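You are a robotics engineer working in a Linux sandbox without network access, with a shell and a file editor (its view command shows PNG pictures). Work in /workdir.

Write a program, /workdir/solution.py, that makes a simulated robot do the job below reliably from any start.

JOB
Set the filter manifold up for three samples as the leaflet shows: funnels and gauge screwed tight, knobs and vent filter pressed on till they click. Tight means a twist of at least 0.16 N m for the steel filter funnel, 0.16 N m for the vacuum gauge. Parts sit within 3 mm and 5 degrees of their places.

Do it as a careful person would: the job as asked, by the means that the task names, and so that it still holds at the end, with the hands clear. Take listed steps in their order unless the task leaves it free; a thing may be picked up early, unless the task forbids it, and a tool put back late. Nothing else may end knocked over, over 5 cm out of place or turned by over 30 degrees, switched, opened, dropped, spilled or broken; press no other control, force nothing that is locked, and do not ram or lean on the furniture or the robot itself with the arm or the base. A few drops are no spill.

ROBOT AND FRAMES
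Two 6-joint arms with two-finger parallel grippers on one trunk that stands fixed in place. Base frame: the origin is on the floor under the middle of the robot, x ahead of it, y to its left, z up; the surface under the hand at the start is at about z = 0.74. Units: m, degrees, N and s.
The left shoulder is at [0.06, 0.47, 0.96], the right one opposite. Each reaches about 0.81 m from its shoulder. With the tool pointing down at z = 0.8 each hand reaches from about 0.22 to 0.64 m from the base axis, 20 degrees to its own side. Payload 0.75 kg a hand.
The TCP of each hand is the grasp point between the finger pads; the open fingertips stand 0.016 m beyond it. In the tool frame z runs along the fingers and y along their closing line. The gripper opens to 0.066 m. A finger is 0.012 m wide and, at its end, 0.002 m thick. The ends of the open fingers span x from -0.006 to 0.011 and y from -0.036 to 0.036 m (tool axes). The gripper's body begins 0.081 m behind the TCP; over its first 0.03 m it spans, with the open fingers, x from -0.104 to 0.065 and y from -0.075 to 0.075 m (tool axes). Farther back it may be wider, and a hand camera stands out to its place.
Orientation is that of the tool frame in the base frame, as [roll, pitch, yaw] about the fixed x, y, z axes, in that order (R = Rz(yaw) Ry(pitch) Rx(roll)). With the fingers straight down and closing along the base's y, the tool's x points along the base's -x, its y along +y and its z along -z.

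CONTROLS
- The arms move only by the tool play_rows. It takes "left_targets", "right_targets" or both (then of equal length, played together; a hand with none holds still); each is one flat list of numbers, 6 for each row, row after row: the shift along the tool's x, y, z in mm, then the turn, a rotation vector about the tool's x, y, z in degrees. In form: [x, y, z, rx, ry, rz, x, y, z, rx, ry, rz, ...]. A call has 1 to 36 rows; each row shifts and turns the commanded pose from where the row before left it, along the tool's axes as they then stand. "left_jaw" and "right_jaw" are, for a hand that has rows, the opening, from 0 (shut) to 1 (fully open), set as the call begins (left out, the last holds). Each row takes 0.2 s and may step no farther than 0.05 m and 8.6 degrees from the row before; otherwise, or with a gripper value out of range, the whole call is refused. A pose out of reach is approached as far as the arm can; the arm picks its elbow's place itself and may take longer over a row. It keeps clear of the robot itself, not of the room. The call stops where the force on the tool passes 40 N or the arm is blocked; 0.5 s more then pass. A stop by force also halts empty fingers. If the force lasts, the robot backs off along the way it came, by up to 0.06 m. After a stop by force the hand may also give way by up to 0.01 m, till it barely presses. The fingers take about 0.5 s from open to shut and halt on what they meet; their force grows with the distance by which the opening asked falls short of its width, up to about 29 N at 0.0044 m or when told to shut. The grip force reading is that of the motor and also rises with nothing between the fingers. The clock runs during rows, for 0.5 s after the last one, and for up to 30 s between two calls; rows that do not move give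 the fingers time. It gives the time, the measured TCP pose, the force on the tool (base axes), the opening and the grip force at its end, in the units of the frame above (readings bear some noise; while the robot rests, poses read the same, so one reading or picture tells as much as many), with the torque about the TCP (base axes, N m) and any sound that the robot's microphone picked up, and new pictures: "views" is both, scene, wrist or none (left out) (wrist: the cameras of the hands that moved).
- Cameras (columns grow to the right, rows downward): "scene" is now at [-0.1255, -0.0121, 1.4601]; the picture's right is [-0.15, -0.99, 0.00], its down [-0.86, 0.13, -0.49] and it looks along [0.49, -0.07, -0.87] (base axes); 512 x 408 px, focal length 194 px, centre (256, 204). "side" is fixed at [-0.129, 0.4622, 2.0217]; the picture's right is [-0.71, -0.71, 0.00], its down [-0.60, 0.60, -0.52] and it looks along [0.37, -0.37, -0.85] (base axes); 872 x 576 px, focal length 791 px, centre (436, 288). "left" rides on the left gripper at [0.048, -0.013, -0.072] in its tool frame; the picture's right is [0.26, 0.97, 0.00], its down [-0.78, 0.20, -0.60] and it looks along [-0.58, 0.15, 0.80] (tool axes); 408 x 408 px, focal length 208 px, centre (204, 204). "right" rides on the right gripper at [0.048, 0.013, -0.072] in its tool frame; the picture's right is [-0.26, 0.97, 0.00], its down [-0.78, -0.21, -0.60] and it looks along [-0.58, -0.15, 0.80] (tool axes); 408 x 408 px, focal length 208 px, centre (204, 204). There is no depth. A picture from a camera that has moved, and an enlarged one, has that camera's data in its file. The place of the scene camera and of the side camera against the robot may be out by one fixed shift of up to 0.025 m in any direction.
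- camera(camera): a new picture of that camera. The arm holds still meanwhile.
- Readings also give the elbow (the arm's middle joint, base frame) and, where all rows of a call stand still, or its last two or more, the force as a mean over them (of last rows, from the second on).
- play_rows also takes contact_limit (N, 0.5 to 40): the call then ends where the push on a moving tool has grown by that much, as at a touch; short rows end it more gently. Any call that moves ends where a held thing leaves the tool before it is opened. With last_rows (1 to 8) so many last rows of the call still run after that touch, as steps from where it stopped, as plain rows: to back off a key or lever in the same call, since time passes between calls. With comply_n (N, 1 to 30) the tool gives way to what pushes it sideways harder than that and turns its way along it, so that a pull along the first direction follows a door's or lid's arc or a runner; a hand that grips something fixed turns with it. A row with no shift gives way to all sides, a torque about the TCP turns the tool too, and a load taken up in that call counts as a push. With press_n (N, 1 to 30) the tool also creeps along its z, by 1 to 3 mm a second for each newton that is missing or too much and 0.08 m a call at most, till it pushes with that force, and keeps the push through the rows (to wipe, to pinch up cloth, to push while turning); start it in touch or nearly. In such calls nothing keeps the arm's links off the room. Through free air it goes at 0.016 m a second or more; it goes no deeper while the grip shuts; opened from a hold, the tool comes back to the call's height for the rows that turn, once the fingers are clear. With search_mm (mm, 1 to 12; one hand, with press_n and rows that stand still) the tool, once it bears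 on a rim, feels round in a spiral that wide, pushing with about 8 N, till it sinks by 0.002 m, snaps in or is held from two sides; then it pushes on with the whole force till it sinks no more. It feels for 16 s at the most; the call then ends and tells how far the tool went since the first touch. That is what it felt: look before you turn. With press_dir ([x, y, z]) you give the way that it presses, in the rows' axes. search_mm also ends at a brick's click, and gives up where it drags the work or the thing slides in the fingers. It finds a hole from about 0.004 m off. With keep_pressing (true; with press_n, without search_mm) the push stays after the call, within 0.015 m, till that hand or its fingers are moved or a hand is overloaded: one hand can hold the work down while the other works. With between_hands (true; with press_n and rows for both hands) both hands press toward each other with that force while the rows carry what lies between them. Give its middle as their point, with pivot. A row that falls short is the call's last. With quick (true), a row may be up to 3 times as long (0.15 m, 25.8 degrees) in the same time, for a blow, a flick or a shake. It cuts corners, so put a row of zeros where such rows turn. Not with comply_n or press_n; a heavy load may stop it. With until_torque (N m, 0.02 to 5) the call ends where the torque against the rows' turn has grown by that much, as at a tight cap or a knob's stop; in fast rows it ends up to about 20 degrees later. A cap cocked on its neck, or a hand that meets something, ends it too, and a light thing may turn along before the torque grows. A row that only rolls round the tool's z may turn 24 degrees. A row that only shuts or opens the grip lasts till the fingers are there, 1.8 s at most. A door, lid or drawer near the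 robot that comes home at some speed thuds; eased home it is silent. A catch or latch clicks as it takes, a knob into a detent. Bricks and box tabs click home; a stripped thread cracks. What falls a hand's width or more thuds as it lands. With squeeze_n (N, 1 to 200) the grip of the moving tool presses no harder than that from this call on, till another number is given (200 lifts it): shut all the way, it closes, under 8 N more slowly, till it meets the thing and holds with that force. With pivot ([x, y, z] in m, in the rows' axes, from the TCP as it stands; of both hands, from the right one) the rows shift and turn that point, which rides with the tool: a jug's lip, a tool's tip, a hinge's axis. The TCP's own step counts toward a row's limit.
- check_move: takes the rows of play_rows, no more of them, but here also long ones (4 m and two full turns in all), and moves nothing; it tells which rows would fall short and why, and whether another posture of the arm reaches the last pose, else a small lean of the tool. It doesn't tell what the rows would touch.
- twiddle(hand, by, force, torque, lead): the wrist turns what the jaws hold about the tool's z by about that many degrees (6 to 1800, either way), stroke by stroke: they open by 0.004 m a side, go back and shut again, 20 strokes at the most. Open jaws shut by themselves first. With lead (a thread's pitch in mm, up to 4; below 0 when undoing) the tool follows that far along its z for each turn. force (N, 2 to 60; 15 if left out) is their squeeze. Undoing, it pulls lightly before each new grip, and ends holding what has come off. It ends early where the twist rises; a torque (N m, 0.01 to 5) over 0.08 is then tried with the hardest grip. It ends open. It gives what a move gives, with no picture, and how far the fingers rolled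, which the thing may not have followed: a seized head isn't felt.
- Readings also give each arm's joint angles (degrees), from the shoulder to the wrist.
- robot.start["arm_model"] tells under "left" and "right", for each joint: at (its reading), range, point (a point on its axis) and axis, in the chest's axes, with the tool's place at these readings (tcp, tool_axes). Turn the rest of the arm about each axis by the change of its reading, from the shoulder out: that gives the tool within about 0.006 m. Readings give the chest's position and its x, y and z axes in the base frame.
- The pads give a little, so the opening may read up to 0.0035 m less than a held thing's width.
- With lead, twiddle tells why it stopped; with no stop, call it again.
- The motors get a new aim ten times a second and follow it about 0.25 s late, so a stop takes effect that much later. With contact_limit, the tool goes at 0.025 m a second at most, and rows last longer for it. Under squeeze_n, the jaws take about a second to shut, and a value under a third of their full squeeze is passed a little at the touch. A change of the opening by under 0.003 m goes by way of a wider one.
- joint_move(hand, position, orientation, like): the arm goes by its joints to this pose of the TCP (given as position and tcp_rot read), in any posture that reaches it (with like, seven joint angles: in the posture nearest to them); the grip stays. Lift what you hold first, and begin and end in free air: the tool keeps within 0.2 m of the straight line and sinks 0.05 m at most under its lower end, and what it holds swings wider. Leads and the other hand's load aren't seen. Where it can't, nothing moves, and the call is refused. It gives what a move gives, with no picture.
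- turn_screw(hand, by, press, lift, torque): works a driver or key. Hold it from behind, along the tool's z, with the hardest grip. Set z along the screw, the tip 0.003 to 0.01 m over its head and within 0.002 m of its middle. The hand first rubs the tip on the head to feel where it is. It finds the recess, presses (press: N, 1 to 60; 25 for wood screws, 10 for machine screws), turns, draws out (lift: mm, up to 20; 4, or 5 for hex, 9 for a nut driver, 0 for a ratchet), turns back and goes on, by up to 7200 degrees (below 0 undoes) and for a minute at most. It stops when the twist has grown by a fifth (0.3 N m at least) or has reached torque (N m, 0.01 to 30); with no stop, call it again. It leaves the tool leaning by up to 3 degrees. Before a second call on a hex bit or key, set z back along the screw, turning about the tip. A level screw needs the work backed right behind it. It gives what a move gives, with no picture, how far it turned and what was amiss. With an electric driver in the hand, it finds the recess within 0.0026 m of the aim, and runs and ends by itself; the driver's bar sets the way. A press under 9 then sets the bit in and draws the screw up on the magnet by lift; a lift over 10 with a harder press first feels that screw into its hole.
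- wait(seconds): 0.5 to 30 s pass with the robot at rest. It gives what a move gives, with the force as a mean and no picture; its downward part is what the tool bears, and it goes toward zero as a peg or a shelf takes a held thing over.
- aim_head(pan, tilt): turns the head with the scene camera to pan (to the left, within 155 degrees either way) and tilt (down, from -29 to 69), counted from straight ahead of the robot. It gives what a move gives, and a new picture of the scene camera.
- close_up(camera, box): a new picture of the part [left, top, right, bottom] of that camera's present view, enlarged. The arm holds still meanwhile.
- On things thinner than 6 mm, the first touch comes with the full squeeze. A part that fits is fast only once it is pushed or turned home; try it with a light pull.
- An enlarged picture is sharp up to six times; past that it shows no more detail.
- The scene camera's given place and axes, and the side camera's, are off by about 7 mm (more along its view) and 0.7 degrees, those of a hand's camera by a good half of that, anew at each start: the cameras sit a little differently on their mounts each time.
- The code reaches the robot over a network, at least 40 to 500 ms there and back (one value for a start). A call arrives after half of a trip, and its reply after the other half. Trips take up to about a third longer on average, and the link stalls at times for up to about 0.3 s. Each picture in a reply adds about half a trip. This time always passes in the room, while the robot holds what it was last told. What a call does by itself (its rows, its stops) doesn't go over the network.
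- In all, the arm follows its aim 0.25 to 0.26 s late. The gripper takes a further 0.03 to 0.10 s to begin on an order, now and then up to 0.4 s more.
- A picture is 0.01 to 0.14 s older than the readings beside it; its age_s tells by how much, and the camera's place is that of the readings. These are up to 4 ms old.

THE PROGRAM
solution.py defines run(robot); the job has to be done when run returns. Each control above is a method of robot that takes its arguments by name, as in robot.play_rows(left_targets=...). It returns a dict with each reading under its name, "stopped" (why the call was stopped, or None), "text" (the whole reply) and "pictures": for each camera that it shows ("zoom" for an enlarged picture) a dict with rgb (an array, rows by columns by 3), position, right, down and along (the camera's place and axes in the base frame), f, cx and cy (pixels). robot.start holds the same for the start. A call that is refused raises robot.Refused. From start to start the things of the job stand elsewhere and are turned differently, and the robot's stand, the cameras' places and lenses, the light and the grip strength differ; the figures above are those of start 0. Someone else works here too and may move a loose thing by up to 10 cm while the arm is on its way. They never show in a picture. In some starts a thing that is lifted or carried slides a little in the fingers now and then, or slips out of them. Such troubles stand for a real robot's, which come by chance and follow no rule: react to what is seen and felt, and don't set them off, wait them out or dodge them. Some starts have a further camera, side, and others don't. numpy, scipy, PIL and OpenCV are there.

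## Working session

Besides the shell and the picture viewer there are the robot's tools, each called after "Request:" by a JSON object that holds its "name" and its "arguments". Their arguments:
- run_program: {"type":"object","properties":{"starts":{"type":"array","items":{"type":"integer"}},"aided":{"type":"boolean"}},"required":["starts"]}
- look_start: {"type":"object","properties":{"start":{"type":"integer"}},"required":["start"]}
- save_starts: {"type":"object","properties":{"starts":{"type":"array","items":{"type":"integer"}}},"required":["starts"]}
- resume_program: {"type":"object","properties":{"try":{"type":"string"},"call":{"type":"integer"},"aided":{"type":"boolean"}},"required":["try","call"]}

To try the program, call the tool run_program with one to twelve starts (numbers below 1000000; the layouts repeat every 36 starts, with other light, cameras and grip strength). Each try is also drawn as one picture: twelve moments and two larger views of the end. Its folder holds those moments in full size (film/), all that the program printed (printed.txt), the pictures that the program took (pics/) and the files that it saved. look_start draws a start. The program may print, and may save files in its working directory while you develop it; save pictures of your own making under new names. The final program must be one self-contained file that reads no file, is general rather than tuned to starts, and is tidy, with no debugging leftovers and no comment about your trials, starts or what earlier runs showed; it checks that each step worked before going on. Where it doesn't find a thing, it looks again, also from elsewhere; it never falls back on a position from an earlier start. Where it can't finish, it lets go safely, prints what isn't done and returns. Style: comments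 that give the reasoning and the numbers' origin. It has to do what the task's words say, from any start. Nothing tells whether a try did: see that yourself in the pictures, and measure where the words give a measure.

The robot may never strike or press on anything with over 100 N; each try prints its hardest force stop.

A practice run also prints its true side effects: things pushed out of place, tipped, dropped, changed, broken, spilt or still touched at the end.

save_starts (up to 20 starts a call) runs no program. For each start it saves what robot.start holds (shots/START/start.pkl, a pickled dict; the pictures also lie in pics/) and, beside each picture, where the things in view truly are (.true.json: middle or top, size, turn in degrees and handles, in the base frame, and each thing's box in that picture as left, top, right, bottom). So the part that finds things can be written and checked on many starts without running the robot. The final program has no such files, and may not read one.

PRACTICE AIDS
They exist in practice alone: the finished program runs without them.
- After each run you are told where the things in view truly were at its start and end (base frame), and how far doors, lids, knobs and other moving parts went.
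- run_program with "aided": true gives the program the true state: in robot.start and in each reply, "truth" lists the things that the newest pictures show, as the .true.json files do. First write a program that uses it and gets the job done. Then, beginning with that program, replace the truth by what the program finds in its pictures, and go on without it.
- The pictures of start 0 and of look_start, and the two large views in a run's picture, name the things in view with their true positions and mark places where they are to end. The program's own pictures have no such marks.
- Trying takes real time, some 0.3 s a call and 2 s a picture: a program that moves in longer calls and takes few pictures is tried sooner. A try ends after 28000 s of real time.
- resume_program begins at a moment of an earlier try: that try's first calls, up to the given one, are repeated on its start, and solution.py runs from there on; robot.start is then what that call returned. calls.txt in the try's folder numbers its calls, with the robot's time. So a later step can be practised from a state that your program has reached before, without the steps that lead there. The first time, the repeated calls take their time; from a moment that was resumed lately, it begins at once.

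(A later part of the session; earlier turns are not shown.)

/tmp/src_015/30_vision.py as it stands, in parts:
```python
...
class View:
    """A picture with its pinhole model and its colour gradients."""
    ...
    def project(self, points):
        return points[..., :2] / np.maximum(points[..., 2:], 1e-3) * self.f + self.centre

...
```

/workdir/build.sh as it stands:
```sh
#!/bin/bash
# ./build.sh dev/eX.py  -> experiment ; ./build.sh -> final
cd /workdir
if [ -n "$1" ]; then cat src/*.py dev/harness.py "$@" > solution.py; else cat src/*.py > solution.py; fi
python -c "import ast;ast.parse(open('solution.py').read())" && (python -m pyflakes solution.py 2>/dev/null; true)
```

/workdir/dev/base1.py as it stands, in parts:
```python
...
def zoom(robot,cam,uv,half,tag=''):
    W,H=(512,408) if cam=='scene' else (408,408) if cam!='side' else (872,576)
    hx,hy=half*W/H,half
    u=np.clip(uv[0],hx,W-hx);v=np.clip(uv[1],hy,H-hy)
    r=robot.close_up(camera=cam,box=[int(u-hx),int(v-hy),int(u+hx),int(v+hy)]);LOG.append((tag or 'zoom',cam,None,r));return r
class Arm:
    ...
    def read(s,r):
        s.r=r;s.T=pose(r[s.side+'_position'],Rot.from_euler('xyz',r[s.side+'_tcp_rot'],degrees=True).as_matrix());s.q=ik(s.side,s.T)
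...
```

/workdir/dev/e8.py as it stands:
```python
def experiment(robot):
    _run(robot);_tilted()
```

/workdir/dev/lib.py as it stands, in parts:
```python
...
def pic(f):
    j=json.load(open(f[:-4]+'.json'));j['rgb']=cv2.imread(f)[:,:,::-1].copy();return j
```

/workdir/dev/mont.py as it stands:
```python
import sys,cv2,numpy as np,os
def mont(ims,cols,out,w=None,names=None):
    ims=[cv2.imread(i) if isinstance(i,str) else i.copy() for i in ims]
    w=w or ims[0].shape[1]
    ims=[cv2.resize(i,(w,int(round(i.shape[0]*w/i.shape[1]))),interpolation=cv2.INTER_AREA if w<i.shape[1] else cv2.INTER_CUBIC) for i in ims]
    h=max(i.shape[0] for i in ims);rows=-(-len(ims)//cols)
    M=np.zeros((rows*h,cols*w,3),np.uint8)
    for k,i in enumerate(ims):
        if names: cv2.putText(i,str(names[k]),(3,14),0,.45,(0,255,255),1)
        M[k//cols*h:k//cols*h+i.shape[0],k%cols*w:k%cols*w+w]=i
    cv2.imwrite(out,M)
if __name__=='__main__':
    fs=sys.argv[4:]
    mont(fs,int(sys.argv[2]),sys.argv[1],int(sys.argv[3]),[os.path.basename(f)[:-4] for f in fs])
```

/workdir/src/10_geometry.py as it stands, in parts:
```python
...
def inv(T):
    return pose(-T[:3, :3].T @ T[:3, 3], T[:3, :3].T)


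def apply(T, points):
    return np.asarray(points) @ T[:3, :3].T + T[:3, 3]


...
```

Request:
{"name": "run_program", "arguments": {"starts": [36,37,38,43,45,50], "aided": true}}

```text
start 36: the program ran to its end; ended at 248 s after 101 calls; force stops 0; side effects: none; picture: runs/016_start36/film.png
truly, at the start (base frame, m): steel filter support middle [0.275, 0.211, 0.746], turned -34.0 degrees; green membrane holder middle [0.662, 0.197, 0.745], turned -72.0 degrees; red seal ring middle [0.367, -0.732, 0.745], turned 32.0 degrees; funnel lid middle [0.607, -0.482, 0.753], turned 47.0 degrees; steel filter support middle [0.481, 0.147, 0.746], turned 177.0 degrees; green membrane holder middle [0.4, 0.077, 0.745], turned 55.0 degrees; red seal ring middle [0.495, -0.544, 0.745], turned -91.0 degrees; funnel lid middle [0.405, -0.517, 0.753], turned -106.0 degrees; steel filter support middle [0.307, 0.084, 0.746], turned 161.0 degrees; green membrane holder middle [0.394, 0.323, 0.745], turned -69.0 degrees; red seal ring middle [0.311, -0.456, 0.745], turned -10.0 degrees; funnel lid middle [0.59, -0.621, 0.753], turned 6.0 degrees; steel filter funnel middle [0.572, 0.067, 0.786], turned -180.0 degrees; yellow valve knob middle [0.461, -0.697, 0.749], turned 86.0 degrees; steel filter funnel middle [0.57, -0.108, 0.786], turned -124.0 degrees; yellow valve knob middle [0.332, -0.374, 0.749], turned -93.0 degrees
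truly, at the end (base frame, m): steel filter support middle [0.275, 0.211, 0.746], turned -34.0 degrees; green membrane holder middle [0.662, 0.197, 0.745], turned -72.0 degrees; red seal ring middle [0.269, -0.114, 0.745], turned 122.0 degrees; funnel lid middle [0.607, -0.482, 0.753], turned 47.0 degrees; steel filter support middle [0.481, 0.147, 0.746], turned 177.0 degrees; green membrane holder middle [0.371, 0.057, 0.745], turned 52.0 degrees; red seal ring middle [0.495, -0.544, 0.745], turned -91.0 degrees; funnel lid middle [0.436, -0.627, 0.753], turned -117.0 degrees; steel filter support middle [0.266, 0.072, 0.746], turned 142.0 degrees; green membrane holder middle [0.394, 0.323, 0.745], turned -69.0 degrees; red seal ring middle [0.311, -0.456, 0.745], turned -10.0 degrees; funnel lid middle [0.59, -0.621, 0.753], turned 6.0 degrees; steel filter funnel middle [0.572, 0.067, 0.786], turned -180.0 degrees; yellow valve knob middle [0.554, -0.332, 0.749], turned -15.0 degrees; steel filter funnel middle [0.57, -0.108, 0.786], turned -124.0 degrees; yellow valve knob middle [0.332, -0.374, 0.749], turned -93.0 degrees

start 37: the program ran to its end; ended at 266 s after 102 calls; force stops 0; side effects: none; picture: runs/016_start37/film.png
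truly, at the start (base frame, m): steel filter support middle [0.257, -0.172, 0.746], turned -3.0 degrees; green membrane holder middle [0.272, 0.288, 0.745], turned -177.0 degrees; red seal ring middle [0.359, -0.567, 0.745], turned 33.0 degrees; funnel lid middle [0.547, -0.478, 0.753], turned -71.0 degrees; steel filter support middle [0.279, 0.118, 0.746], turned 97.0 degrees; green membrane holder middle [0.272, 0.197, 0.745], turned -86.0 degrees; red seal ring middle [0.232, -0.695, 0.745], turned 12.0 degrees; funnel lid middle [0.586, -0.735, 0.753], turned 93.0 degrees; steel filter support middle [0.597, 0.085, 0.746], turned 17.0 degrees; green membrane holder middle [0.557, -0.013, 0.745], turned 148.0 degrees; red seal ring middle [0.467, -0.608, 0.745], turned 122.0 degrees; funnel lid middle [0.275, -0.522, 0.753], turned 74.0 degrees; steel filter funnel middle [0.367, 0.345, 0.786], turned -22.0 degrees; yellow valve knob middle [0.396, -0.644, 0.749], turned 43.0 degrees; steel filter funnel middle [0.289, -0.06, 0.786], turned 123.0 degrees; yellow valve knob middle [0.407, -0.459, 0.749], turned -122.0 degrees
truly, at the end (base frame, m): steel filter support middle [0.257, -0.172, 0.746], turned -3.0 degrees; green membrane holder middle [0.272, 0.288, 0.745], turned -177.0 degrees; red seal ring middle [0.387, -0.631, 0.745], turned 21.0 degrees; funnel lid middle [0.547, -0.478, 0.753], turned -71.0 degrees; steel filter support middle [0.516, 0.208, 0.746], turned 78.0 degrees; green membrane holder middle [0.348, 0.066, 0.745], turned -106.0 degrees; red seal ring middle [0.232, -0.695, 0.745], turned 12.0 degrees; funnel lid middle [0.586, -0.735, 0.753], turned 93.0 degrees; steel filter support middle [0.597, 0.085, 0.746], turned 17.0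 degrees; green membrane holder middle [0.557, -0.013, 0.745], turned 148.0 degrees; red seal ring middle [0.467, -0.608, 0.745], turned 122.0 degrees; funnel lid middle [0.268, -0.252, 0.753], turned 139.0 degrees; steel filter funnel middle [0.367, 0.345, 0.786], turned -22.0 degrees; yellow valve knob middle [0.489, -0.135, 0.749], turned -117.0 degrees; steel filter funnel middle [0.26, -0.032, 0.786], turned 127.0 degrees; yellow valve knob middle [0.407, -0.459, 0.749], turned -122.0 degrees

start 38: the program ran to its end; ended at 218 s after 97 calls; force stops 0; side effects: none; picture: runs/016_start38/film.png
truly, at the start (base frame, m): steel filter support middle [0.274, 0.002, 0.746], turned -164.0 degrees; green membrane holder middle [0.562, -0.186, 0.745], turned 83.0 degrees; red seal ring middle [0.32, -0.532, 0.745], turned -37.0 degrees; funnel lid middle [0.59, -0.581, 0.753], turned 10.0 degrees; steel filter support middle [0.325, -0.125, 0.746], turned 97.0 degrees; green membrane holder middle [0.599, 0.049, 0.745], turned -32.0 degrees; red seal ring middle [0.416, -0.543, 0.745], turned -146.0 degrees; funnel lid middle [0.564, -0.365, 0.753], turned 157.0 degrees; steel filter support middle [0.323, 0.105, 0.746], turned -59.0 degrees; green membrane holder middle [0.378, 0.233, 0.745], turned 52.0 degrees; red seal ring middle [0.338, -0.742, 0.745], turned -161.0 degrees; funnel lid middle [0.34, -0.628, 0.753], turned -164.0 degrees; steel filter funnel middle [0.447, 0.054, 0.786], turned 81.0 degrees; yellow valve knob middle [0.508, -0.779, 0.749], turned 85.0 degrees; steel filter funnel middle [0.593, -0.064, 0.786], turned 141.0 degrees; yellow valve knob middle [0.318, -0.308, 0.749], turned 132.0 degrees
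truly, at the end (base frame, m): steel filter support middle [0.251, -0.007, 0.746], turned -145.0 degrees; green membrane holder middle [0.517, -0.226, 0.745], turned 102.0 degrees; red seal ring middle [0.559, -0.634, 0.745], turned -2.0 degrees; funnel lid middle [0.59, -0.581, 0.753], turned 10.0 degrees; steel filter support middle [0.325, -0.125, 0.746], turned 97.0 degrees; green membrane holder middle [0.599, 0.049, 0.745], turned -32.0 degrees; red seal ring middle [0.416, -0.543, 0.745], turned -146.0 degrees; funnel lid middle [0.564, -0.365, 0.753], turned 157.0 degrees; steel filter support middle [0.323, 0.105, 0.746], turned -59.0 degrees; green membrane holder middle [0.378, 0.233, 0.745], turned 52.0 degrees; red seal ring middle [0.338, -0.742, 0.745], turned -161.0 degrees; funnel lid middle [0.381, -0.602, 0.753], turned -156.0 degrees; steel filter funnel middle [0.396, 0.055, 0.786], turned 77.0 degrees; yellow valve knob middle [0.51, -0.516, 0.749], turned 105.0 degrees; steel filter funnel middle [0.593, -0.064, 0.786], turned 141.0 degrees; yellow valve knob middle [0.318, -0.308, 0.749], turned 132.0 degrees

start 43: the program ran to its end; ended at 225 s after 95 calls; force stops 0; side effects: none; picture: runs/016_start43/film.png
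truly, at the start (base frame, m): steel filter support middle [0.318, 0.193, 0.746], turned 14.0 degrees; green membrane holder middle [0.293, -0.156, 0.745], turned 105.0 degrees; red seal ring middle [0.319, -0.435, 0.745], turned -118.0 degrees; funnel lid middle [0.407, -0.623, 0.753], turned -112.0 degrees; steel filter support middle [0.469, 0.133, 0.746], turned 60.0 degrees; green membrane holder middle [0.565, -0.161, 0.745], turned 16.0 degrees; red seal ring middle [0.62, -0.47, 0.745], turned 114.0 degrees; funnel lid middle [0.595, -0.313, 0.753], turned -146.0 degrees; steel filter support middle [0.282, 0.061, 0.746], turned -92.0 degrees; green membrane holder middle [0.467, 0.219, 0.745], turned 38.0 degrees; red seal ring middle [0.516, -0.555, 0.745], turned 26.0 degrees; funnel lid middle [0.385, -0.723, 0.753], turned 53.0 degrees; steel filter funnel middle [0.564, 0.109, 0.786], turned 114.0 degrees; yellow valve knob middle [0.635, -0.64, 0.749], turned -48.0 degrees; steel filter funnel middle [0.556, 0.216, 0.786], turned -11.0 degrees; yellow valve knob middle [0.261, -0.553, 0.749], turned -166.0 degrees
truly, at the end (base frame, m): steel filter support middle [0.318, 0.193, 0.746], turned 14.0 degrees; green membrane holder middle [0.292, -0.14, 0.745], turned 150.0 degrees; red seal ring middle [0.319, -0.435, 0.745], turned -118.0 degrees; funnel lid middle [0.424, -0.562, 0.753], turned -93.0 degrees; steel filter support middle [0.469, 0.133, 0.746], turned 60.0 degrees; green membrane holder middle [0.565, -0.161, 0.745], turned 16.0 degrees; red seal ring middle [0.594, -0.471, 0.745], turned 118.0 degrees; funnel lid middle [0.595, -0.313, 0.753], turned -146.0 degrees; steel filter support middle [0.551, -0.36, 0.746], turned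 3.0 degrees; green membrane holder middle [0.467, 0.219, 0.745], turned 38.0 degrees; red seal ring middle [0.516, -0.555, 0.745], turned 26.0 degrees; funnel lid middle [0.385, -0.723, 0.753], turned 53.0 degrees; steel filter funnel middle [0.564, 0.109, 0.786], turned 114.0 degrees; yellow valve knob middle [0.635, -0.64, 0.749], turned -48.0 degrees; steel filter funnel middle [0.344, 0.069, 0.786], turned -30.0 degrees; yellow valve knob middle [0.261, -0.553, 0.749], turned -166.0 degrees

start 45: the program ran to its end; ended at 234 s after 101 calls; force stops 0; side effects: none; picture: runs/016_start45/film.png
truly, at the start (base frame, m): steel filter support middle [0.573, -0.047, 0.746], turned -5.0 degrees; green membrane holder middle [0.279, -0.257, 0.745], turned 146.0 degrees; red seal ring middle [0.423, -0.691, 0.745], turned -63.0 degrees; funnel lid middle [0.566, -0.298, 0.753], turned -34.0 degrees; steel filter support middle [0.336, 0.154, 0.746], turned 72.0 degrees; green membrane holder middle [0.603, 0.089, 0.745], turned 6.0 degrees; red seal ring middle [0.684, -0.637, 0.745], turned 6.0 degrees; funnel lid middle [0.514, -0.543, 0.753], turned 174.0 degrees; steel filter support middle [0.269, 0.133, 0.746], turned -84.0 degrees; green membrane holder middle [0.525, 0.231, 0.745], turned 11.0 degrees; red seal ring middle [0.38, -0.517, 0.745], turned 20.0 degrees; funnel lid middle [0.434, -0.786, 0.753], turned 20.0 degrees; steel filter funnel middle [0.352, 0.038, 0.786], turned -91.0 degrees; yellow valve knob middle [0.269, -0.578, 0.749], turned 27.0 degrees; steel filter funnel middle [0.477, 0.113, 0.786], turned -6.0 degrees; yellow valve knob middle [0.354, -0.705, 0.749], turned 88.0 degrees
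truly, at the end (base frame, m): steel filter support middle [0.573, -0.047, 0.746], turned -5.0 degrees; green membrane holder middle [0.268, -0.142, 0.745], turned 150.0 degrees; red seal ring middle [0.423, -0.691, 0.745], turned -63.0 degrees; funnel lid middle [0.566, -0.298, 0.753], turned -34.0 degrees; steel filter support middle [0.336, 0.154, 0.746], turned 72.0 degrees; green membrane holder middle [0.603, 0.089, 0.745], turned 6.0 degrees; red seal ring middle [0.684, -0.637, 0.745], turned 6.0 degrees; funnel lid middle [0.53, -0.519, 0.753], turned 178.0 degrees; steel filter support middle [0.237, 0.078, 0.746], turned -74.0 degrees; green membrane holder middle [0.525, 0.231, 0.745], turned 11.0 degrees; red seal ring middle [0.251, -0.042, 0.745], turned -22.0 degrees; funnel lid middle [0.434, -0.786, 0.753], turned 20.0 degrees; steel filter funnel middle [0.352, 0.038, 0.786], turned -91.0 degrees; yellow valve knob middle [0.269, -0.578, 0.749], turned 27.0 degrees; steel filter funnel middle [0.477, 0.113, 0.786], turned -6.0 degrees; yellow valve knob middle [0.354, -0.705, 0.749], turned 88.0 degrees

start 50: the program ran to its end; ended at 257 s after 104 calls; force stops 0; side effects: none; picture: runs/016_start50/film.png
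truly, at the start (base frame, m): steel filter support middle [0.357, 0.067, 0.746], turned 152.0 degrees; green membrane holder middle [0.305, 0.311, 0.745], turned -85.0 degrees; red seal ring middle [0.297, -0.672, 0.745], turned -30.0 degrees; funnel lid middle [0.498, -0.562, 0.753], turned -22.0 degrees; steel filter support middle [0.315, -0.088, 0.746], turned 21.0 degrees; green membrane holder middle [0.581, 0.217, 0.745], turned -23.0 degrees; red seal ring middle [0.417, -0.731, 0.745], turned -122.0 degrees; funnel lid middle [0.559, -0.393, 0.753], turned -57.0 degrees; steel filter support middle [0.368, 0.153, 0.746], turned -154.0 degrees; green membrane holder middle [0.493, 0.231, 0.745], turned -62.0 degrees; red seal ring middle [0.386, -0.616, 0.745], turned -32.0 degrees; funnel lid middle [0.595, -0.602, 0.753], turned -65.0 degrees; steel filter funnel middle [0.465, 0.134, 0.786], turned -115.0 degrees; yellow valve knob middle [0.357, -0.479, 0.749], turned -16.0 degrees; steel filter funnel middle [0.425, 0.328, 0.786], turned -39.0 degrees; yellow valve knob middle [0.329, -0.41, 0.749], turned 164.0 degrees
truly, at the end (base frame, m): steel filter support middle [0.357, 0.067, 0.746], turned 152.0 degrees; green membrane holder middle [0.305, 0.311, 0.745], turned -85.0 degrees; red seal ring middle [0.253, -0.156, 0.745], turned 49.0 degrees; funnel lid middle [0.498, -0.562, 0.753], turned -22.0 degrees; steel filter support middle [0.267, -0.043, 0.746], turned 146.0 degrees; green membrane holder middle [0.428, 0.112, 0.745], turned -13.0 degrees; red seal ring middle [0.417, -0.731, 0.745], turned -122.0 degrees; funnel lid middle [0.559, -0.393, 0.753], turned -57.0 degrees; steel filter support middle [0.368, 0.153, 0.746],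 turned -154.0 degrees; green membrane holder middle [0.493, 0.231, 0.745], turned -62.0 degrees; red seal ring middle [0.386, -0.616, 0.745], turned -32.0 degrees; funnel lid middle [0.387, -0.514, 0.753], turned -65.0 degrees; steel filter funnel middle [0.239, 0.116, 0.786], turned -134.0 degrees; yellow valve knob middle [0.531, -0.619, 0.749], turned -72.0 degrees; steel filter funnel middle [0.425, 0.328, 0.786], turned -39.0 degrees; yellow valve knob middle [0.329, -0.41, 0.749], turned 164.0 degrees
```

```bash
cd /workdir && for d in runs/016_*; do echo -n "${d:9} "; grep -E "LET GO (gauge|vent)|TILTED|missing|^T |CRASH" $d/printed.txt | tr -s ' ' | tr '\n' ';'; echo; done; cd dev; cat > t27.py <<'E'
from lib import *
import re
ims=[]
for d in sorted(glob.glob('/workdir/runs/%s_*'%sys.argv[1])):
    S=pickle.load(open(d+'/send.pkl','rb'));cam=S['bench']['camera']
    views=[View(pic(f)) for f in sorted(glob.glob(d+'/pics/*zoom.png'))[-6:]]
    for k,x,y in re.findall(r'LET GO (gauge|vent) \d+ \[ *(\S+) +(\S+?) *\]',open(d+'/printed.txt').read()):
        p=apply(inv(cam),(float(x)/1e3,float(y)/1e3,.75))
        v=min(views,key=lambda v:abs(v.project(p)/v.size-.5).max());at=v.project(p)
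        ims.append(cv2.getRectSubPix(v.rgb[:,:,::-1].copy(),(260,260),tuple(at)))
mont(ims,6,'/tmp/a.png',200)
E
python t27.py 016
```

```text
start36 LET GO gauge 98 [ 535.6 -314.9] thud;LET GO vent 96 [299.3 -71.2] None;
start37 LET GO gauge 109 [ 520.9 -278.4] thud;LET GO vent 93 [ 540.1 -658.4] thud;
start38 LET GO gauge 41 [ 456.9 -701.6] None;LET GO vent 125 [ 566.4 -481.3] thud;#97 missing ['gauge'];
start43 LET GO gauge 52 [272. -30.7] None;LET GO vent 92 [ 528.3 -642.3] None;
start45 LET GO gauge 113 [ 526. -648.4] thud;LET GO vent 128 [ 554.1 -398.1] thud;
start50 LET GO gauge 90 [284.4 17. ] None;LET GO vent 111 [ 579.2 -500.3] thud;
```

View /tmp/a.png

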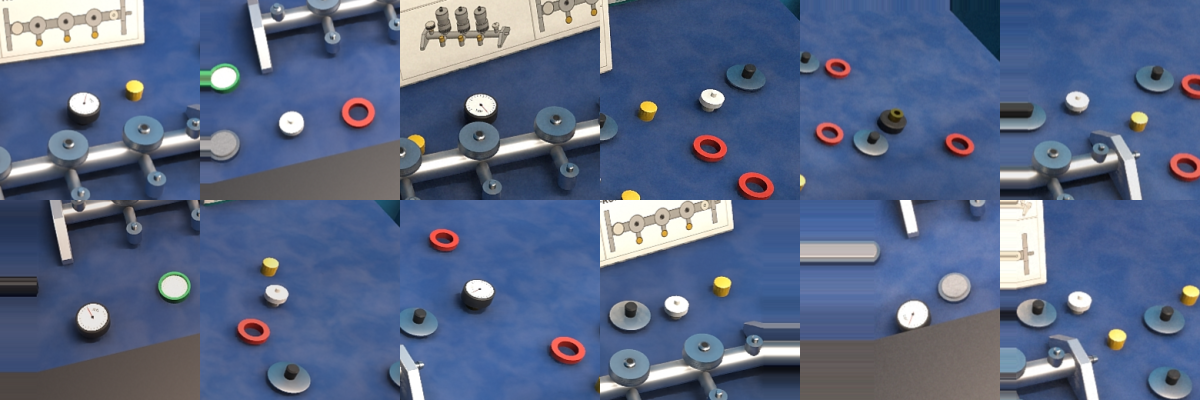

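```bash
cd /workdir && ./build.sh dev/e8.py
```

```text
(no output)
```

Request:
{"name": "run_program", "arguments": {"starts": [41,43,45,48,50,51,52,53,72,76,78,85], "aided": true}}

```text
start 41: the program ran to its end; ended at 1356 s after 558 calls; force stops 0; side effects: none; picture: runs/017_start41/film.png
truly, at the start (base frame, m): steel filter support middle [0.369, 0.294, 0.746], turned -14.0 degrees; green membrane holder middle [0.617, -0.062, 0.745], turned 108.0 degrees; red seal ring middle [0.606, -0.373, 0.745], turned 131.0 degrees; funnel lid middle [0.533, -0.747, 0.753], turned 97.0 degrees; steel filter support middle [0.391, 0.135, 0.746], turned 143.0 degrees; green membrane holder middle [0.34, -0.128, 0.745], turned -132.0 degrees; red seal ring middle [0.615, -0.581, 0.745], turned -164.0 degrees; funnel lid middle [0.694, -0.73, 0.753], turned 90.0 degrees; steel filter support middle [0.344, -0.034, 0.746], turned 101.0 degrees; green membrane holder middle [0.535, 0.241, 0.745], turned 52.0 degrees; red seal ring middle [0.437, -0.672, 0.745], turned 169.0 degrees; funnel lid middle [0.377, -0.536, 0.753], turned 166.0 degrees; steel filter funnel middle [0.485, 0.016, 0.786], turned 11.0 degrees; yellow valve knob middle [0.35, -0.465, 0.749], turned 164.0 degrees; steel filter funnel middle [0.693, 0.124, 0.786], turned 91.0 degrees; yellow valve knob middle [0.353, -0.662, 0.749], turned -48.0 degrees
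truly, at the end (base frame, m): steel filter support middle [0.486, -0.25, 0.813], turned -104.0 degrees; green membrane holder middle [0.486, -0.344, 0.821], turned 47.0 degrees; red seal ring middle [0.486, -0.345, 0.828], turned 131.0 degrees; funnel lid middle [0.486, -0.155, 0.897], turned 126.0 degrees; steel filter support middle [0.485, -0.344, 0.813], turned -143.0 degrees; green membrane holder middle [0.486, -0.154, 0.821], turned 168.0 degrees; red seal ring middle [0.485, -0.25, 0.828], turned -135.0 degrees; funnel lid middle [0.484, -0.345, 0.897], turned 134.0 degrees; steel filter support middle [0.486, -0.155, 0.813], turned 40.0 degrees; red seal ring middle [0.486, -0.155, 0.828], turned -102.0 degrees; funnel lid middle [0.485, -0.25, 0.897], turned 180.0 degrees; steel filter funnel middle [0.485, -0.25, 0.844], turned -20.0 degrees; yellow valve knob middle [0.429, -0.25, 0.789], turned -122.0 degrees; steel filter funnel middle [0.485, -0.345, 0.844], turned 45.0 degrees; yellow valve knob middle [0.429, -0.155, 0.789], turned 161.0 degrees; steel filter funnel middle [0.485, -0.155, 0.844], turned -166.0 degrees

start 43: the program ran to its end; ended at 1326 s after 558 calls; force stops 0; side effects: none; picture: runs/017_start43/film.png
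truly, at the start (base frame, m): steel filter support middle [0.318, 0.193, 0.746], turned 14.0 degrees; green membrane holder middle [0.293, -0.156, 0.745], turned 105.0 degrees; red seal ring middle [0.319, -0.435, 0.745], turned -118.0 degrees; funnel lid middle [0.407, -0.623, 0.753], turned -112.0 degrees; steel filter support middle [0.469, 0.133, 0.746], turned 60.0 degrees; green membrane holder middle [0.565, -0.161, 0.745], turned 16.0 degrees; red seal ring middle [0.62, -0.47, 0.745], turned 114.0 degrees; funnel lid middle [0.595, -0.313, 0.753], turned -146.0 degrees; steel filter support middle [0.282, 0.061, 0.746], turned -92.0 degrees; green membrane holder middle [0.467, 0.219, 0.745], turned 38.0 degrees; red seal ring middle [0.516, -0.555, 0.745], turned 26.0 degrees; funnel lid middle [0.385, -0.723, 0.753], turned 53.0 degrees; steel filter funnel middle [0.564, 0.109, 0.786], turned 114.0 degrees; yellow valve knob middle [0.635, -0.64, 0.749], turned -48.0 degrees; steel filter funnel middle [0.556, 0.216, 0.786], turned -11.0 degrees; yellow valve knob middle [0.261, -0.553, 0.749], turned -166.0 degrees
truly, at the end (base frame, m): steel filter support middle [0.436, -0.295, 0.813], turned -152.0 degrees; green membrane holder middle [0.435, -0.104, 0.821], turned 149.0 degrees; red seal ring middle [0.436, -0.294, 0.828], turned -28.0 degrees; funnel lid middle [0.435, -0.105, 0.897], turned -67.0 degrees; steel filter support middle [0.435, -0.199, 0.813], turned -106.0 degrees; green membrane holder middle [0.435, -0.2, 0.821], turned -74.0 degrees; red seal ring middle [0.436, -0.104, 0.828], turned 173.0 degrees; funnel lid middle [0.435, -0.294, 0.897], turned 64.0 degrees; steel filter support middle [0.435, -0.104, 0.813], turned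 -123.0 degrees; green membrane holder middle [0.436, -0.295, 0.821], turned -37.0 degrees; red seal ring middle [0.435, -0.2, 0.828], turned 41.0 degrees; funnel lid middle [0.435, -0.2, 0.897], turned 98.0 degrees; steel filter funnel middle [0.435, -0.295, 0.844], turned -172.0 degrees; yellow valve knob middle [0.379, -0.2, 0.789], turned -33.0 degrees; steel filter funnel middle [0.435, -0.105, 0.844], turned -26.0 degrees; yellow valve knob middle [0.379, -0.295, 0.789], turned -167.0 degrees

start 45: the program ran to its end; ended at 1534 s after 633 calls; force stops 0; side effects: mf funnel is still touched; picture: runs/017_start45/film.png
truly, at the start (base frame, m): steel filter support middle [0.573, -0.047, 0.746], turned -5.0 degrees; green membrane holder middle [0.279, -0.257, 0.745], turned 146.0 degrees; red seal ring middle [0.423, -0.691, 0.745], turned -63.0 degrees; funnel lid middle [0.566, -0.298, 0.753], turned -34.0 degrees; steel filter support middle [0.336, 0.154, 0.746], turned 72.0 degrees; green membrane holder middle [0.603, 0.089, 0.745], turned 6.0 degrees; red seal ring middle [0.684, -0.637, 0.745], turned 6.0 degrees; funnel lid middle [0.514, -0.543, 0.753], turned 174.0 degrees; steel filter support middle [0.269, 0.133, 0.746], turned -84.0 degrees; green membrane holder middle [0.525, 0.231, 0.745], turned 11.0 degrees; red seal ring middle [0.38, -0.517, 0.745], turned 20.0 degrees; funnel lid middle [0.434, -0.786, 0.753], turned 20.0 degrees; steel filter funnel middle [0.352, 0.038, 0.786], turned -91.0 degrees; yellow valve knob middle [0.269, -0.578, 0.749], turned 27.0 degrees; steel filter funnel middle [0.477, 0.113, 0.786], turned -6.0 degrees; yellow valve knob middle [0.354, -0.705, 0.749], turned 88.0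 degrees
truly, at the end (base frame, m): steel filter support middle [0.435, -0.154, 0.813], turned 10.0 degrees; green membrane holder middle [0.435, -0.155, 0.821], turned 177.0 degrees; red seal ring middle [0.435, -0.155, 0.828], turned 43.0 degrees; funnel lid middle [0.566, -0.298, 0.753], turned -34.0 degrees; steel filter support middle [0.435, -0.345, 0.813], turned 103.0 degrees; green membrane holder middle [0.435, -0.25, 0.821], turned -114.0 degrees; red seal ring middle [0.435, -0.344, 0.828], turned 96.0 degrees; funnel lid middle [0.514, -0.543, 0.753], turned 174.0 degrees; steel filter support middle [0.435, -0.25, 0.813], turned 112.0 degrees; green membrane holder middle [0.435, -0.345, 0.821], turned 177.0 degrees; red seal ring middle [0.435, -0.25, 0.828], turned 126.0 degrees; funnel lid middle [0.434, -0.786, 0.753], turned 20.0 degrees; steel filter funnel middle [0.435, -0.155, 0.844], turned -90.0 degrees; yellow valve knob middle [0.379, -0.345, 0.789], turned 27.0 degrees; steel filter funnel middle [0.227, -0.034, 0.767], turned -106.0 degrees; yellow valve knob middle [0.379, -0.25, 0.789], turned 100.0 degrees

start 48: the program ran to its end; ended at 1500 s after 618 calls; force stops 0; side effects: none; picture: runs/017_start48/film.png
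truly, at the start (base frame, m): steel filter support middle [0.346, -0.1, 0.746], turned -172.0 degrees; green membrane holder middle [0.641, -0.11, 0.745], turned -120.0 degrees; red seal ring middle [0.603, -0.253, 0.745], turned 111.0 degrees; funnel lid middle [0.55, -0.455, 0.753], turned -34.0 degrees; steel filter support middle [0.368, 0.204, 0.746], turned -143.0 degrees; green membrane holder middle [0.382, 0.378, 0.745], turned 28.0 degrees; red seal ring middle [0.338, -0.18, 0.745], turned 174.0 degrees; funnel lid middle [0.312, -0.446, 0.753], turned 9.0 degrees; steel filter support middle [0.38, 0.131, 0.746], turned 177.0 degrees; green membrane holder middle [0.504, 0.195, 0.745], turned 125.0 degrees; red seal ring middle [0.439, -0.609, 0.745], turned -60.0 degrees; funnel lid middle [0.565, -0.664, 0.753], turned -165.0 degrees; steel filter funnel middle [0.591, 0.136, 0.786], turned -63.0 degrees; yellow valve knob middle [0.63, -0.443, 0.749], turned -25.0 degrees; steel filter funnel middle [0.493, 0.108, 0.786], turned -104.0 degrees; yellow valve knob middle [0.623, -0.329, 0.749], turned 65.0 degrees
truly, at the end (base frame, m): steel filter support middle [0.485, -0.055, 0.813], turned -156.0 degrees; green membrane holder middle [0.486, -0.245, 0.821], turned -60.0 degrees; red seal ring middle [0.485, -0.245, 0.828], turned -113.0 degrees; funnel lid middle [0.485, -0.054, 0.897], turned -17.0 degrees; steel filter support middle [0.485, -0.15, 0.813], turned 173.0 degrees; green membrane holder middle [0.485, -0.054, 0.821], turned -46.0 degrees; red seal ring middle [0.485, -0.054, 0.828], turned -171.0 degrees; funnel lid middle [0.486, -0.15, 0.897], turned 9.0 degrees; steel filter support middle [0.485, -0.245, 0.813], turned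 116.0 degrees; green membrane holder middle [0.486, -0.149, 0.821], turned 65.0 degrees; red seal ring middle [0.485, -0.15, 0.828], turned -29.0 degrees; funnel lid middle [0.485, -0.244, 0.897], turned -135.0 degrees; steel filter funnel middle [0.485, -0.245, 0.844], turned -63.0 degrees; yellow valve knob middle [0.429, -0.055, 0.789], turned 155.0 degrees; steel filter funnel middle [0.485, -0.055, 0.844], turned -73.0 degrees; yellow valve knob middle [0.429, -0.15, 0.789], turned 111.0 degrees

start 50: the program ran to its end; ended at 1251 s after 544 calls; force stops 0; side effects: none; picture: runs/017_start50/film.png
truly, at the start (base frame, m): steel filter support middle [0.357, 0.067, 0.746], turned 152.0 degrees; green membrane holder middle [0.305, 0.311, 0.745], turned -85.0 degrees; red seal ring middle [0.297, -0.672, 0.745], turned -30.0 degrees; funnel lid middle [0.498, -0.562, 0.753], turned -22.0 degrees; steel filter support middle [0.315, -0.088, 0.746], turned 21.0 degrees; green membrane holder middle [0.581, 0.217, 0.745], turned -23.0 degrees; red seal ring middle [0.417, -0.731, 0.745], turned -122.0 degrees; funnel lid middle [0.559, -0.393, 0.753], turned -57.0 degrees; steel filter support middle [0.368, 0.153, 0.746], turned -154.0 degrees; green membrane holder middle [0.493, 0.231, 0.745], turned -62.0 degrees; red seal ring middle [0.386, -0.616, 0.745], turned -32.0 degrees; funnel lid middle [0.595, -0.602, 0.753], turned -65.0 degrees; steel filter funnel middle [0.465, 0.134, 0.786], turned -115.0 degrees; yellow valve knob middle [0.357, -0.479, 0.749], turned -16.0 degrees; steel filter funnel middle [0.425, 0.328, 0.786], turned -39.0 degrees; yellow valve knob middle [0.329, -0.41, 0.749], turned 164.0 degrees
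truly, at the end (base frame, m): steel filter support middle [0.435, -0.2, 0.813], turned 62.0 degrees; green membrane holder middle [0.435, -0.2, 0.821], turned -54.0 degrees; red seal ring middle [0.435, -0.105, 0.828], turned 76.0 degrees; funnel lid middle [0.436, -0.2, 0.897], turned -6.0 degrees; steel filter support middle [0.435, -0.105, 0.813], turned 97.0 degrees; green membrane holder middle [0.435, -0.105, 0.821], turned -21.0 degrees; red seal ring middle [0.435, -0.296, 0.828], turned 13.0 degrees; funnel lid middle [0.435, -0.295, 0.897], turned 94.0 degrees; steel filter support middle [0.435, -0.295, 0.813], turned 177.0 degrees; green membrane holder middle [0.435, -0.295, 0.821], turned -107.0 degrees; red seal ring middle [0.435, -0.2, 0.828], turned -2.0 degrees; funnel lid middle [0.435, -0.105, 0.897], turned -49.0 degrees; steel filter funnel middle [0.435, -0.105, 0.844], turned 156.0 degrees; yellow valve knob middle [0.379, -0.105, 0.789], turned 165.0 degrees; steel filter funnel middle [0.435, -0.2, 0.844], turned -83.0 degrees; yellow valve knob middle [0.379, -0.2, 0.789], turned 150.0 degrees

start 51: the program ran to its end; ended at 1258 s after 531 calls; force stops 0; side effects: none; picture: runs/017_start51/film.png
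truly, at the start (base frame, m): steel filter support middle [0.3, 0.055, 0.746], turned -141.0 degrees; green membrane holder middle [0.399, 0.041, 0.745], turned 70.0 degrees; red seal ring middle [0.345, -0.767, 0.745], turned 63.0 degrees; funnel lid middle [0.576, -0.319, 0.753], turned -168.0 degrees; steel filter support middle [0.324, -0.128, 0.746], turned 169.0 degrees; green membrane holder middle [0.568, 0.01, 0.745], turned 36.0 degrees; red seal ring middle [0.495, -0.731, 0.745], turned 77.0 degrees; funnel lid middle [0.588, -0.61, 0.753], turned 21.0 degrees; steel filter support middle [0.485, 0.091, 0.746], turned -149.0 degrees; green membrane holder middle [0.578, 0.274, 0.745], turned -68.0 degrees; red seal ring middle [0.339, -0.69, 0.745], turned -82.0 degrees; funnel lid middle [0.381, -0.549, 0.753], turned -109.0 degrees; steel filter funnel middle [0.301, 0.141, 0.786], turned 23.0 degrees; yellow valve knob middle [0.251, -0.474, 0.749], turned 59.0 degrees; steel filter funnel middle [0.298, -0.044, 0.786], turned 57.0 degrees; yellow valve knob middle [0.255, -0.139, 0.749], turned 177.0 degrees
truly, at the end (base frame, m): steel filter support middle [0.435, -0.25, 0.813], turned 128.0 degrees; green membrane holder middle [0.435, -0.155, 0.821], turned 115.0 degrees; red seal ring middle [0.435, -0.25, 0.828], turned 123.0 degrees; funnel lid middle [0.435, -0.345, 0.897], turned -49.0 degrees; steel filter support middle [0.435, -0.154, 0.813], turned 94.0 degrees; green membrane holder middle [0.435, -0.25, 0.821], turned 155.0 degrees; red seal ring middle [0.435, -0.155, 0.828], turned 167.0 degrees; funnel lid middle [0.434, -0.249, 0.897], turned 35.0 degrees; steel filter support middle [0.434, -0.345, 0.813], turned 151.0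 degrees; green membrane holder middle [0.435, -0.345, 0.821], turned 7.0 degrees; red seal ring middle [0.435, -0.345, 0.828], turned 52.0 degrees; funnel lid middle [0.435, -0.155, 0.897], turned -94.0 degrees; steel filter funnel middle [0.435, -0.25, 0.844], turned 7.0 degrees; yellow valve knob middle [0.379, -0.25, 0.789], turned -152.0 degrees; steel filter funnel middle [0.435, -0.155, 0.844], turned -3.0 degrees; yellow valve knob middle [0.379, -0.345, 0.789], turned 147.0 degrees

start 52: the program ran to its end; ended at 1348 s after 576 calls; force stops 0; side effects: none; picture: runs/017_start52/film.png
truly, at the start (base frame, m): steel filter support middle [0.383, 0.227, 0.746], turned -75.0 degrees; green membrane holder middle [0.504, 0.18, 0.745], turned 162.0 degrees; red seal ring middle [0.55, -0.241, 0.745], turned -129.0 degrees; funnel lid middle [0.465, -0.584, 0.753], turned 176.0 degrees; steel filter support middle [0.514, 0.106, 0.746], turned 34.0 degrees; green membrane holder middle [0.518, 0.259, 0.745], turned 86.0 degrees; red seal ring middle [0.323, -0.629, 0.745], turned -154.0 degrees; funnel lid middle [0.564, -0.734, 0.753], turned 14.0 degrees; steel filter support middle [0.315, -0.12, 0.746], turned -156.0 degrees; green membrane holder middle [0.288, 0.097, 0.745], turned 172.0 degrees; red seal ring middle [0.645, -0.437, 0.745], turned -137.0 degrees; funnel lid middle [0.373, -0.524, 0.753], turned 66.0 degrees; steel filter funnel middle [0.563, 0.017, 0.786], turned -97.0 degrees; yellow valve knob middle [0.407, -0.758, 0.749], turned 164.0 degrees; steel filter funnel middle [0.374, 0.351, 0.786], turned -120.0 degrees; yellow valve knob middle [0.293, -0.373, 0.749], turned 45.0 degrees
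truly, at the end (base frame, m): steel filter support middle [0.434, -0.2, 0.813], turned 134.0 degrees; green membrane holder middle [0.434, -0.199, 0.821], turned -19.0 degrees; red seal ring middle [0.435, -0.294, 0.828], turned 20.0 degrees; funnel lid middle [0.435, -0.106, 0.897], turned -169.0 degrees; steel filter support middle [0.435, -0.295, 0.813], turned -11.0 degrees; green membrane holder middle [0.435, -0.295, 0.821], turned 10.0 degrees; red seal ring middle [0.436, -0.104, 0.828], turned -64.0 degrees; funnel lid middle [0.435, -0.2, 0.897], turned 43.0 degrees; steel filter support middle [0.435, -0.105, 0.813], turned -96.0 degrees; green membrane holder middle [0.436, -0.104, 0.821], turned 141.0 degrees; red seal ring middle [0.434, -0.199, 0.828], turned -62.0 degrees; funnel lid middle [0.435, -0.295, 0.897], turned 66.0 degrees; steel filter funnel middle [0.435, -0.295, 0.844], turned -112.0 degrees; yellow valve knob middle [0.379, -0.2, 0.789], turned -167.0 degrees; steel filter funnel middle [0.435, -0.105, 0.844], turned 150.0 degrees; yellow valve knob middle [0.379, -0.295, 0.789], turned -45.0 degrees

start 53: the program ran to its end; ended at 1593 s after 639 calls; force stops 0; side effects: none; picture: runs/017_start53/film.png
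truly, at the start (base frame, m): steel filter support middle [0.367, -0.166, 0.746], turned 44.0 degrees; green membrane holder middle [0.48, 0.012, 0.745], turned 179.0 degrees; red seal ring middle [0.496, -0.641, 0.745], turned -17.0 degrees; funnel lid middle [0.61, -0.596, 0.753], turned 77.0 degrees; steel filter support middle [0.439, 0.21, 0.746], turned 120.0 degrees; green membrane holder middle [0.577, 0.146, 0.745], turned -100.0 degrees; red seal ring middle [0.316, -0.725, 0.745], turned 58.0 degrees; funnel lid middle [0.317, -0.633, 0.753], turned 128.0 degrees; steel filter support middle [0.4, 0.067, 0.746], turned 89.0 degrees; green membrane holder middle [0.321, -0.006, 0.745], turned 116.0 degrees; red seal ring middle [0.465, -0.81, 0.745], turned -33.0 degrees; funnel lid middle [0.377, -0.54, 0.753], turned 154.0 degrees; steel filter funnel middle [0.484, 0.113, 0.786], turned -23.0 degrees; yellow valve knob middle [0.586, -0.524, 0.749], turned -8.0 degrees; steel filter funnel middle [0.613, -0.106, 0.786], turned 13.0 degrees; yellow valve knob middle [0.498, -0.555, 0.749], turned 111.0 degrees
truly, at the end (base frame, m): steel filter support middle [0.484, -0.155, 0.813], turned -15.0 degrees; green membrane holder middle [0.484, -0.345, 0.821], turned 59.0 degrees; red seal ring middle [0.485, -0.249, 0.828], turned 14.0 degrees; funnel lid middle [0.61, -0.596, 0.753], turned 77.0 degrees; steel filter support middle [0.484, -0.345, 0.813], turned 46.0 degrees; green membrane holder middle [0.485, -0.249, 0.821], turned -75.0 degrees; red seal ring middle [0.485, -0.344, 0.828], turned -176.0 degrees; funnel lid middle [0.317, -0.633, 0.753], turned 128.0 degrees; steel filter support middle [0.484, -0.25, 0.813], turned 30.0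 degrees; green membrane holder middle [0.485, -0.154, 0.821], turned 116.0 degrees; red seal ring middle [0.485, -0.154, 0.828], turned 75.0 degrees; funnel lid middle [0.377, -0.54, 0.753], turned 154.0 degrees; steel filter funnel middle [0.485, -0.155, 0.844], turned 38.0 degrees; yellow valve knob middle [0.429, -0.345, 0.789], turned 52.0 degrees; steel filter funnel middle [0.308, -0.018, 0.769], turned -20.0 degrees; yellow valve knob middle [0.429, -0.25, 0.789], turned 111.0 degrees

start 72: the program ran to its end; ended at 1312 s after 604 calls; force stops 0; side effects: none; picture: runs/017_start72/film.png
truly, at the start (base frame, m): steel filter support middle [0.275, 0.211, 0.746], turned -34.0 degrees; green membrane holder middle [0.662, 0.197, 0.745], turned -72.0 degrees; red seal ring middle [0.367, -0.732, 0.745], turned 32.0 degrees; funnel lid middle [0.607, -0.482, 0.753], turned 47.0 degrees; steel filter support middle [0.481, 0.147, 0.746], turned 177.0 degrees; green membrane holder middle [0.4, 0.077, 0.745], turned 55.0 degrees; red seal ring middle [0.495, -0.544, 0.745], turned -91.0 degrees; funnel lid middle [0.405, -0.517, 0.753], turned -106.0 degrees; steel filter support middle [0.307, 0.084, 0.746], turned 161.0 degrees; green membrane holder middle [0.394, 0.323, 0.745], turned -69.0 degrees; red seal ring middle [0.311, -0.456, 0.745], turned -10.0 degrees; funnel lid middle [0.59, -0.621, 0.753], turned 6.0 degrees; steel filter funnel middle [0.572, 0.067, 0.786], turned -180.0 degrees; yellow valve knob middle [0.461, -0.697, 0.749], turned 86.0 degrees; steel filter funnel middle [0.57, -0.108, 0.786], turned -124.0 degrees; yellow valve knob middle [0.332, -0.374, 0.749], turned -93.0 degrees
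truly, at the end (base frame, m): steel filter support middle [0.435, -0.2, 0.813], turned -34.0 degrees; green membrane holder middle [0.435, -0.294, 0.821], turned -23.0 degrees; red seal ring middle [0.435, -0.104, 0.828], turned 136.0 degrees; funnel lid middle [0.435, -0.104, 0.897], turned 46.0 degrees; steel filter support middle [0.435, -0.294, 0.813], turned -49.0 degrees; green membrane holder middle [0.435, -0.199, 0.821], turned 41.0 degrees; red seal ring middle [0.435, -0.294, 0.828], turned -1.0 degrees; funnel lid middle [0.435, -0.296, 0.897], turned -91.0 degrees; steel filter support middle [0.434, -0.105, 0.813], turned -35.0 degrees; green membrane holder middle [0.435, -0.104, 0.821], turned 21.0 degrees; red seal ring middle [0.434, -0.2, 0.828], turned -12.0 degrees; funnel lid middle [0.435, -0.2, 0.897], turned 22.0 degrees; steel filter funnel middle [0.435, -0.295, 0.844], turned 152.0 degrees; yellow valve knob middle [0.379, -0.105, 0.789], turned -65.0 degrees; steel filter funnel middle [0.435, -0.105, 0.844], turned 161.0 degrees; yellow valve knob middle [0.379, -0.295, 0.789], turned -63.0 degrees

start 76: the program ran to its end; ended at 1431 s after 644 calls; force stops 0; side effects: none; picture: runs/017_start76/film.png
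truly, at the start (base frame, m): steel filter support middle [0.244, 0.321, 0.746], turned -65.0 degrees; green membrane holder middle [0.32, 0.279, 0.745], turned -94.0 degrees; red seal ring middle [0.24, -0.304, 0.745], turned -42.0 degrees; funnel lid middle [0.342, -0.571, 0.753], turned -114.0 degrees; steel filter support middle [0.328, 0.049, 0.746], turned -101.0 degrees; green membrane holder middle [0.265, -0.049, 0.745], turned 88.0 degrees; red seal ring middle [0.423, -0.586, 0.745], turned -98.0 degrees; funnel lid middle [0.355, -0.679, 0.753], turned -150.0 degrees; steel filter support middle [0.346, 0.197, 0.746], turned 149.0 degrees; green membrane holder middle [0.411, 0.127, 0.745], turned -173.0 degrees; red seal ring middle [0.511, -0.589, 0.745], turned 112.0 degrees; funnel lid middle [0.278, -0.772, 0.753], turned 150.0 degrees; steel filter funnel middle [0.438, 0.313, 0.786], turned -131.0 degrees; yellow valve knob middle [0.279, -0.188, 0.749], turned -143.0 degrees; steel filter funnel middle [0.507, 0.086, 0.786], turned 40.0 degrees; yellow valve knob middle [0.535, -0.499, 0.749], turned 7.0 degrees
truly, at the end (base frame, m): steel filter support middle [0.385, -0.345, 0.813], turned 10.0 degrees; green membrane holder middle [0.385, -0.25, 0.821], turned 101.0 degrees; red seal ring middle [0.385, -0.345, 0.828], turned -133.0 degrees; funnel lid middle [0.386, -0.155, 0.897], turned -99.0 degrees; steel filter support middle [0.385, -0.155, 0.813], turned 154.0 degrees; green membrane holder middle [0.384, -0.155, 0.821], turned 114.0 degrees; red seal ring middle [0.385, -0.155, 0.828], turned -15.0 degrees; funnel lid middle [0.385, -0.345, 0.897], turned -121.0 degrees; steel filter support middle [0.385, -0.25, 0.813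], turned 21.0 degrees; green membrane holder middle [0.385, -0.345, 0.821], turned 112.0 degrees; red seal ring middle [0.385, -0.25, 0.828], turned -128.0 degrees; funnel lid middle [0.385, -0.25, 0.897], turned -150.0 degrees; steel filter funnel middle [0.385, -0.155, 0.844], turned 141.0 degrees; yellow valve knob middle [0.329, -0.155, 0.789], turned -8.0 degrees; steel filter funnel middle [0.385, -0.25, 0.844], turned 10.0 degrees; yellow valve knob middle [0.329, -0.345, 0.789], turned -39.0 degrees

start 78: the program ran to its end; ended at 1264 s after 550 calls; force stops 0; side effects: none; picture: runs/017_start78/film.png
truly, at the start (base frame, m): steel filter support middle [0.319, 0.126, 0.746], turned 180.0 degrees; green membrane holder middle [0.249, 0.234, 0.745], turned 124.0 degrees; red seal ring middle [0.293, -0.765, 0.745], turned -141.0 degrees; funnel lid middle [0.503, -0.414, 0.753], turned 106.0 degrees; steel filter support middle [0.326, 0.041, 0.746], turned -58.0 degrees; green membrane holder middle [0.518, 0.057, 0.745], turned -93.0 degrees; red seal ring middle [0.546, -0.541, 0.745], turned 175.0 degrees; funnel lid middle [0.348, -0.681, 0.753], turned 58.0 degrees; steel filter support middle [0.243, 0.126, 0.746], turned 108.0 degrees; green membrane holder middle [0.418, 0.1, 0.745], turned -118.0 degrees; red seal ring middle [0.596, -0.668, 0.745], turned -161.0 degrees; funnel lid middle [0.361, -0.546, 0.753], turned -118.0 degrees; steel filter funnel middle [0.554, -0.043, 0.786], turned -85.0 degrees; yellow valve knob middle [0.191, -0.743, 0.749], turned -70.0 degrees; steel filter funnel middle [0.254, -0.149, 0.786], turned -30.0 degrees; yellow valve knob middle [0.216, -0.569, 0.749], turned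 59.0 degrees
truly, at the end (base frame, m): steel filter support middle [0.385, -0.25, 0.813], turned -2.0 degrees; green membrane holder middle [0.385, -0.345, 0.821], turned 169.0 degrees; red seal ring middle [0.385, -0.345, 0.828], turned -22.0 degrees; funnel lid middle [0.385, -0.345, 0.897], turned 45.0 degrees; steel filter support middle [0.385, -0.155, 0.813], turned -58.0 degrees; green membrane holder middle [0.385, -0.25, 0.821], turned 177.0 degrees; red seal ring middle [0.385, -0.155, 0.828], turned -111.0 degrees; funnel lid middle [0.385, -0.25, 0.897], turned 87.0 degrees; steel filter support middle [0.386, -0.345, 0.813], turned 168.0 degrees; green membrane holder middle [0.386, -0.155, 0.821], turned 151.0 degrees; red seal ring middle [0.385, -0.25, 0.828], turned -147.0 degrees; funnel lid middle [0.385, -0.155, 0.897], turned -104.0 degrees; steel filter funnel middle [0.385, -0.345, 0.844], turned -40.0 degrees; yellow valve knob middle [0.329, -0.155, 0.789], turned 169.0 degrees; steel filter funnel middle [0.385, -0.155, 0.844], turned -91.0 degrees; yellow valve knob middle [0.329, -0.345, 0.789], turned -122.0 degrees

start 85: the program ran to its end; ended at 1297 s after 568 calls; force stops 0; side effects: none; picture: runs/017_start85/film.png
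truly, at the start (base frame, m): steel filter support middle [0.491, 0.1, 0.746], turned 5.0 degrees; green membrane holder middle [0.23, -0.194, 0.745], turned 14.0 degrees; red seal ring middle [0.443, -0.691, 0.745], turned 3.0 degrees; funnel lid middle [0.327, -0.718, 0.753], turned -10.0 degrees; steel filter support middle [0.255, 0.063, 0.746], turned -71.0 degrees; green membrane holder middle [0.384, 0.184, 0.745], turned -100.0 degrees; red seal ring middle [0.397, -0.819, 0.745], turned 80.0 degrees; funnel lid middle [0.398, -0.594, 0.753], turned 143.0 degrees; steel filter support middle [0.415, 0.285, 0.746], turned -133.0 degrees; green membrane holder middle [0.267, 0.171, 0.745], turned -35.0 degrees; red seal ring middle [0.503, -0.377, 0.745], turned 24.0 degrees; funnel lid middle [0.501, -0.798, 0.753], turned -70.0 degrees; steel filter funnel middle [0.578, 0.015, 0.786], turned -103.0 degrees; yellow valve knob middle [0.234, -0.477, 0.749], turned 115.0 degrees; steel filter funnel middle [0.582, 0.132, 0.786], turned 60.0 degrees; yellow valve knob middle [0.511, -0.643, 0.749], turned 108.0 degrees
truly, at the end (base frame, m): steel filter support middle [0.386, -0.345, 0.813], turned -86.0 degrees; green membrane holder middle [0.386, -0.154, 0.821], turned -91.0 degrees; red seal ring middle [0.385, -0.155, 0.828], turned 98.0 degrees; funnel lid middle [0.385, -0.155, 0.897], turned 34.0 degrees; steel filter support middle [0.386, -0.155, 0.813], turned -177.0 degrees; green membrane holder middle [0.386, -0.25, 0.821], turned 101.0 degrees; red seal ring middle [0.386, -0.25, 0.828], turned 125.0 degrees; funnel lid middle [0.385, -0.345, 0.897], turned 158.0 degrees; steel filter support middle [0.386, -0.25, 0.813], turned 78.0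 degrees; green membrane holder middle [0.385, -0.345, 0.821], turned -155.0 degrees; red seal ring middle [0.385, -0.345, 0.828], turned -112.0 degrees; funnel lid middle [0.385, -0.249, 0.897], turned -25.0 degrees; steel filter funnel middle [0.385, -0.345, 0.844], turned -118.0 degrees; yellow valve knob middle [0.329, -0.345, 0.789], turned -66.0 degrees; steel filter funnel middle [0.385, -0.25, 0.844], turned 15.0 degrees; yellow valve knob middle [0.329, -0.155, 0.789], turned -43.0 degrees
```

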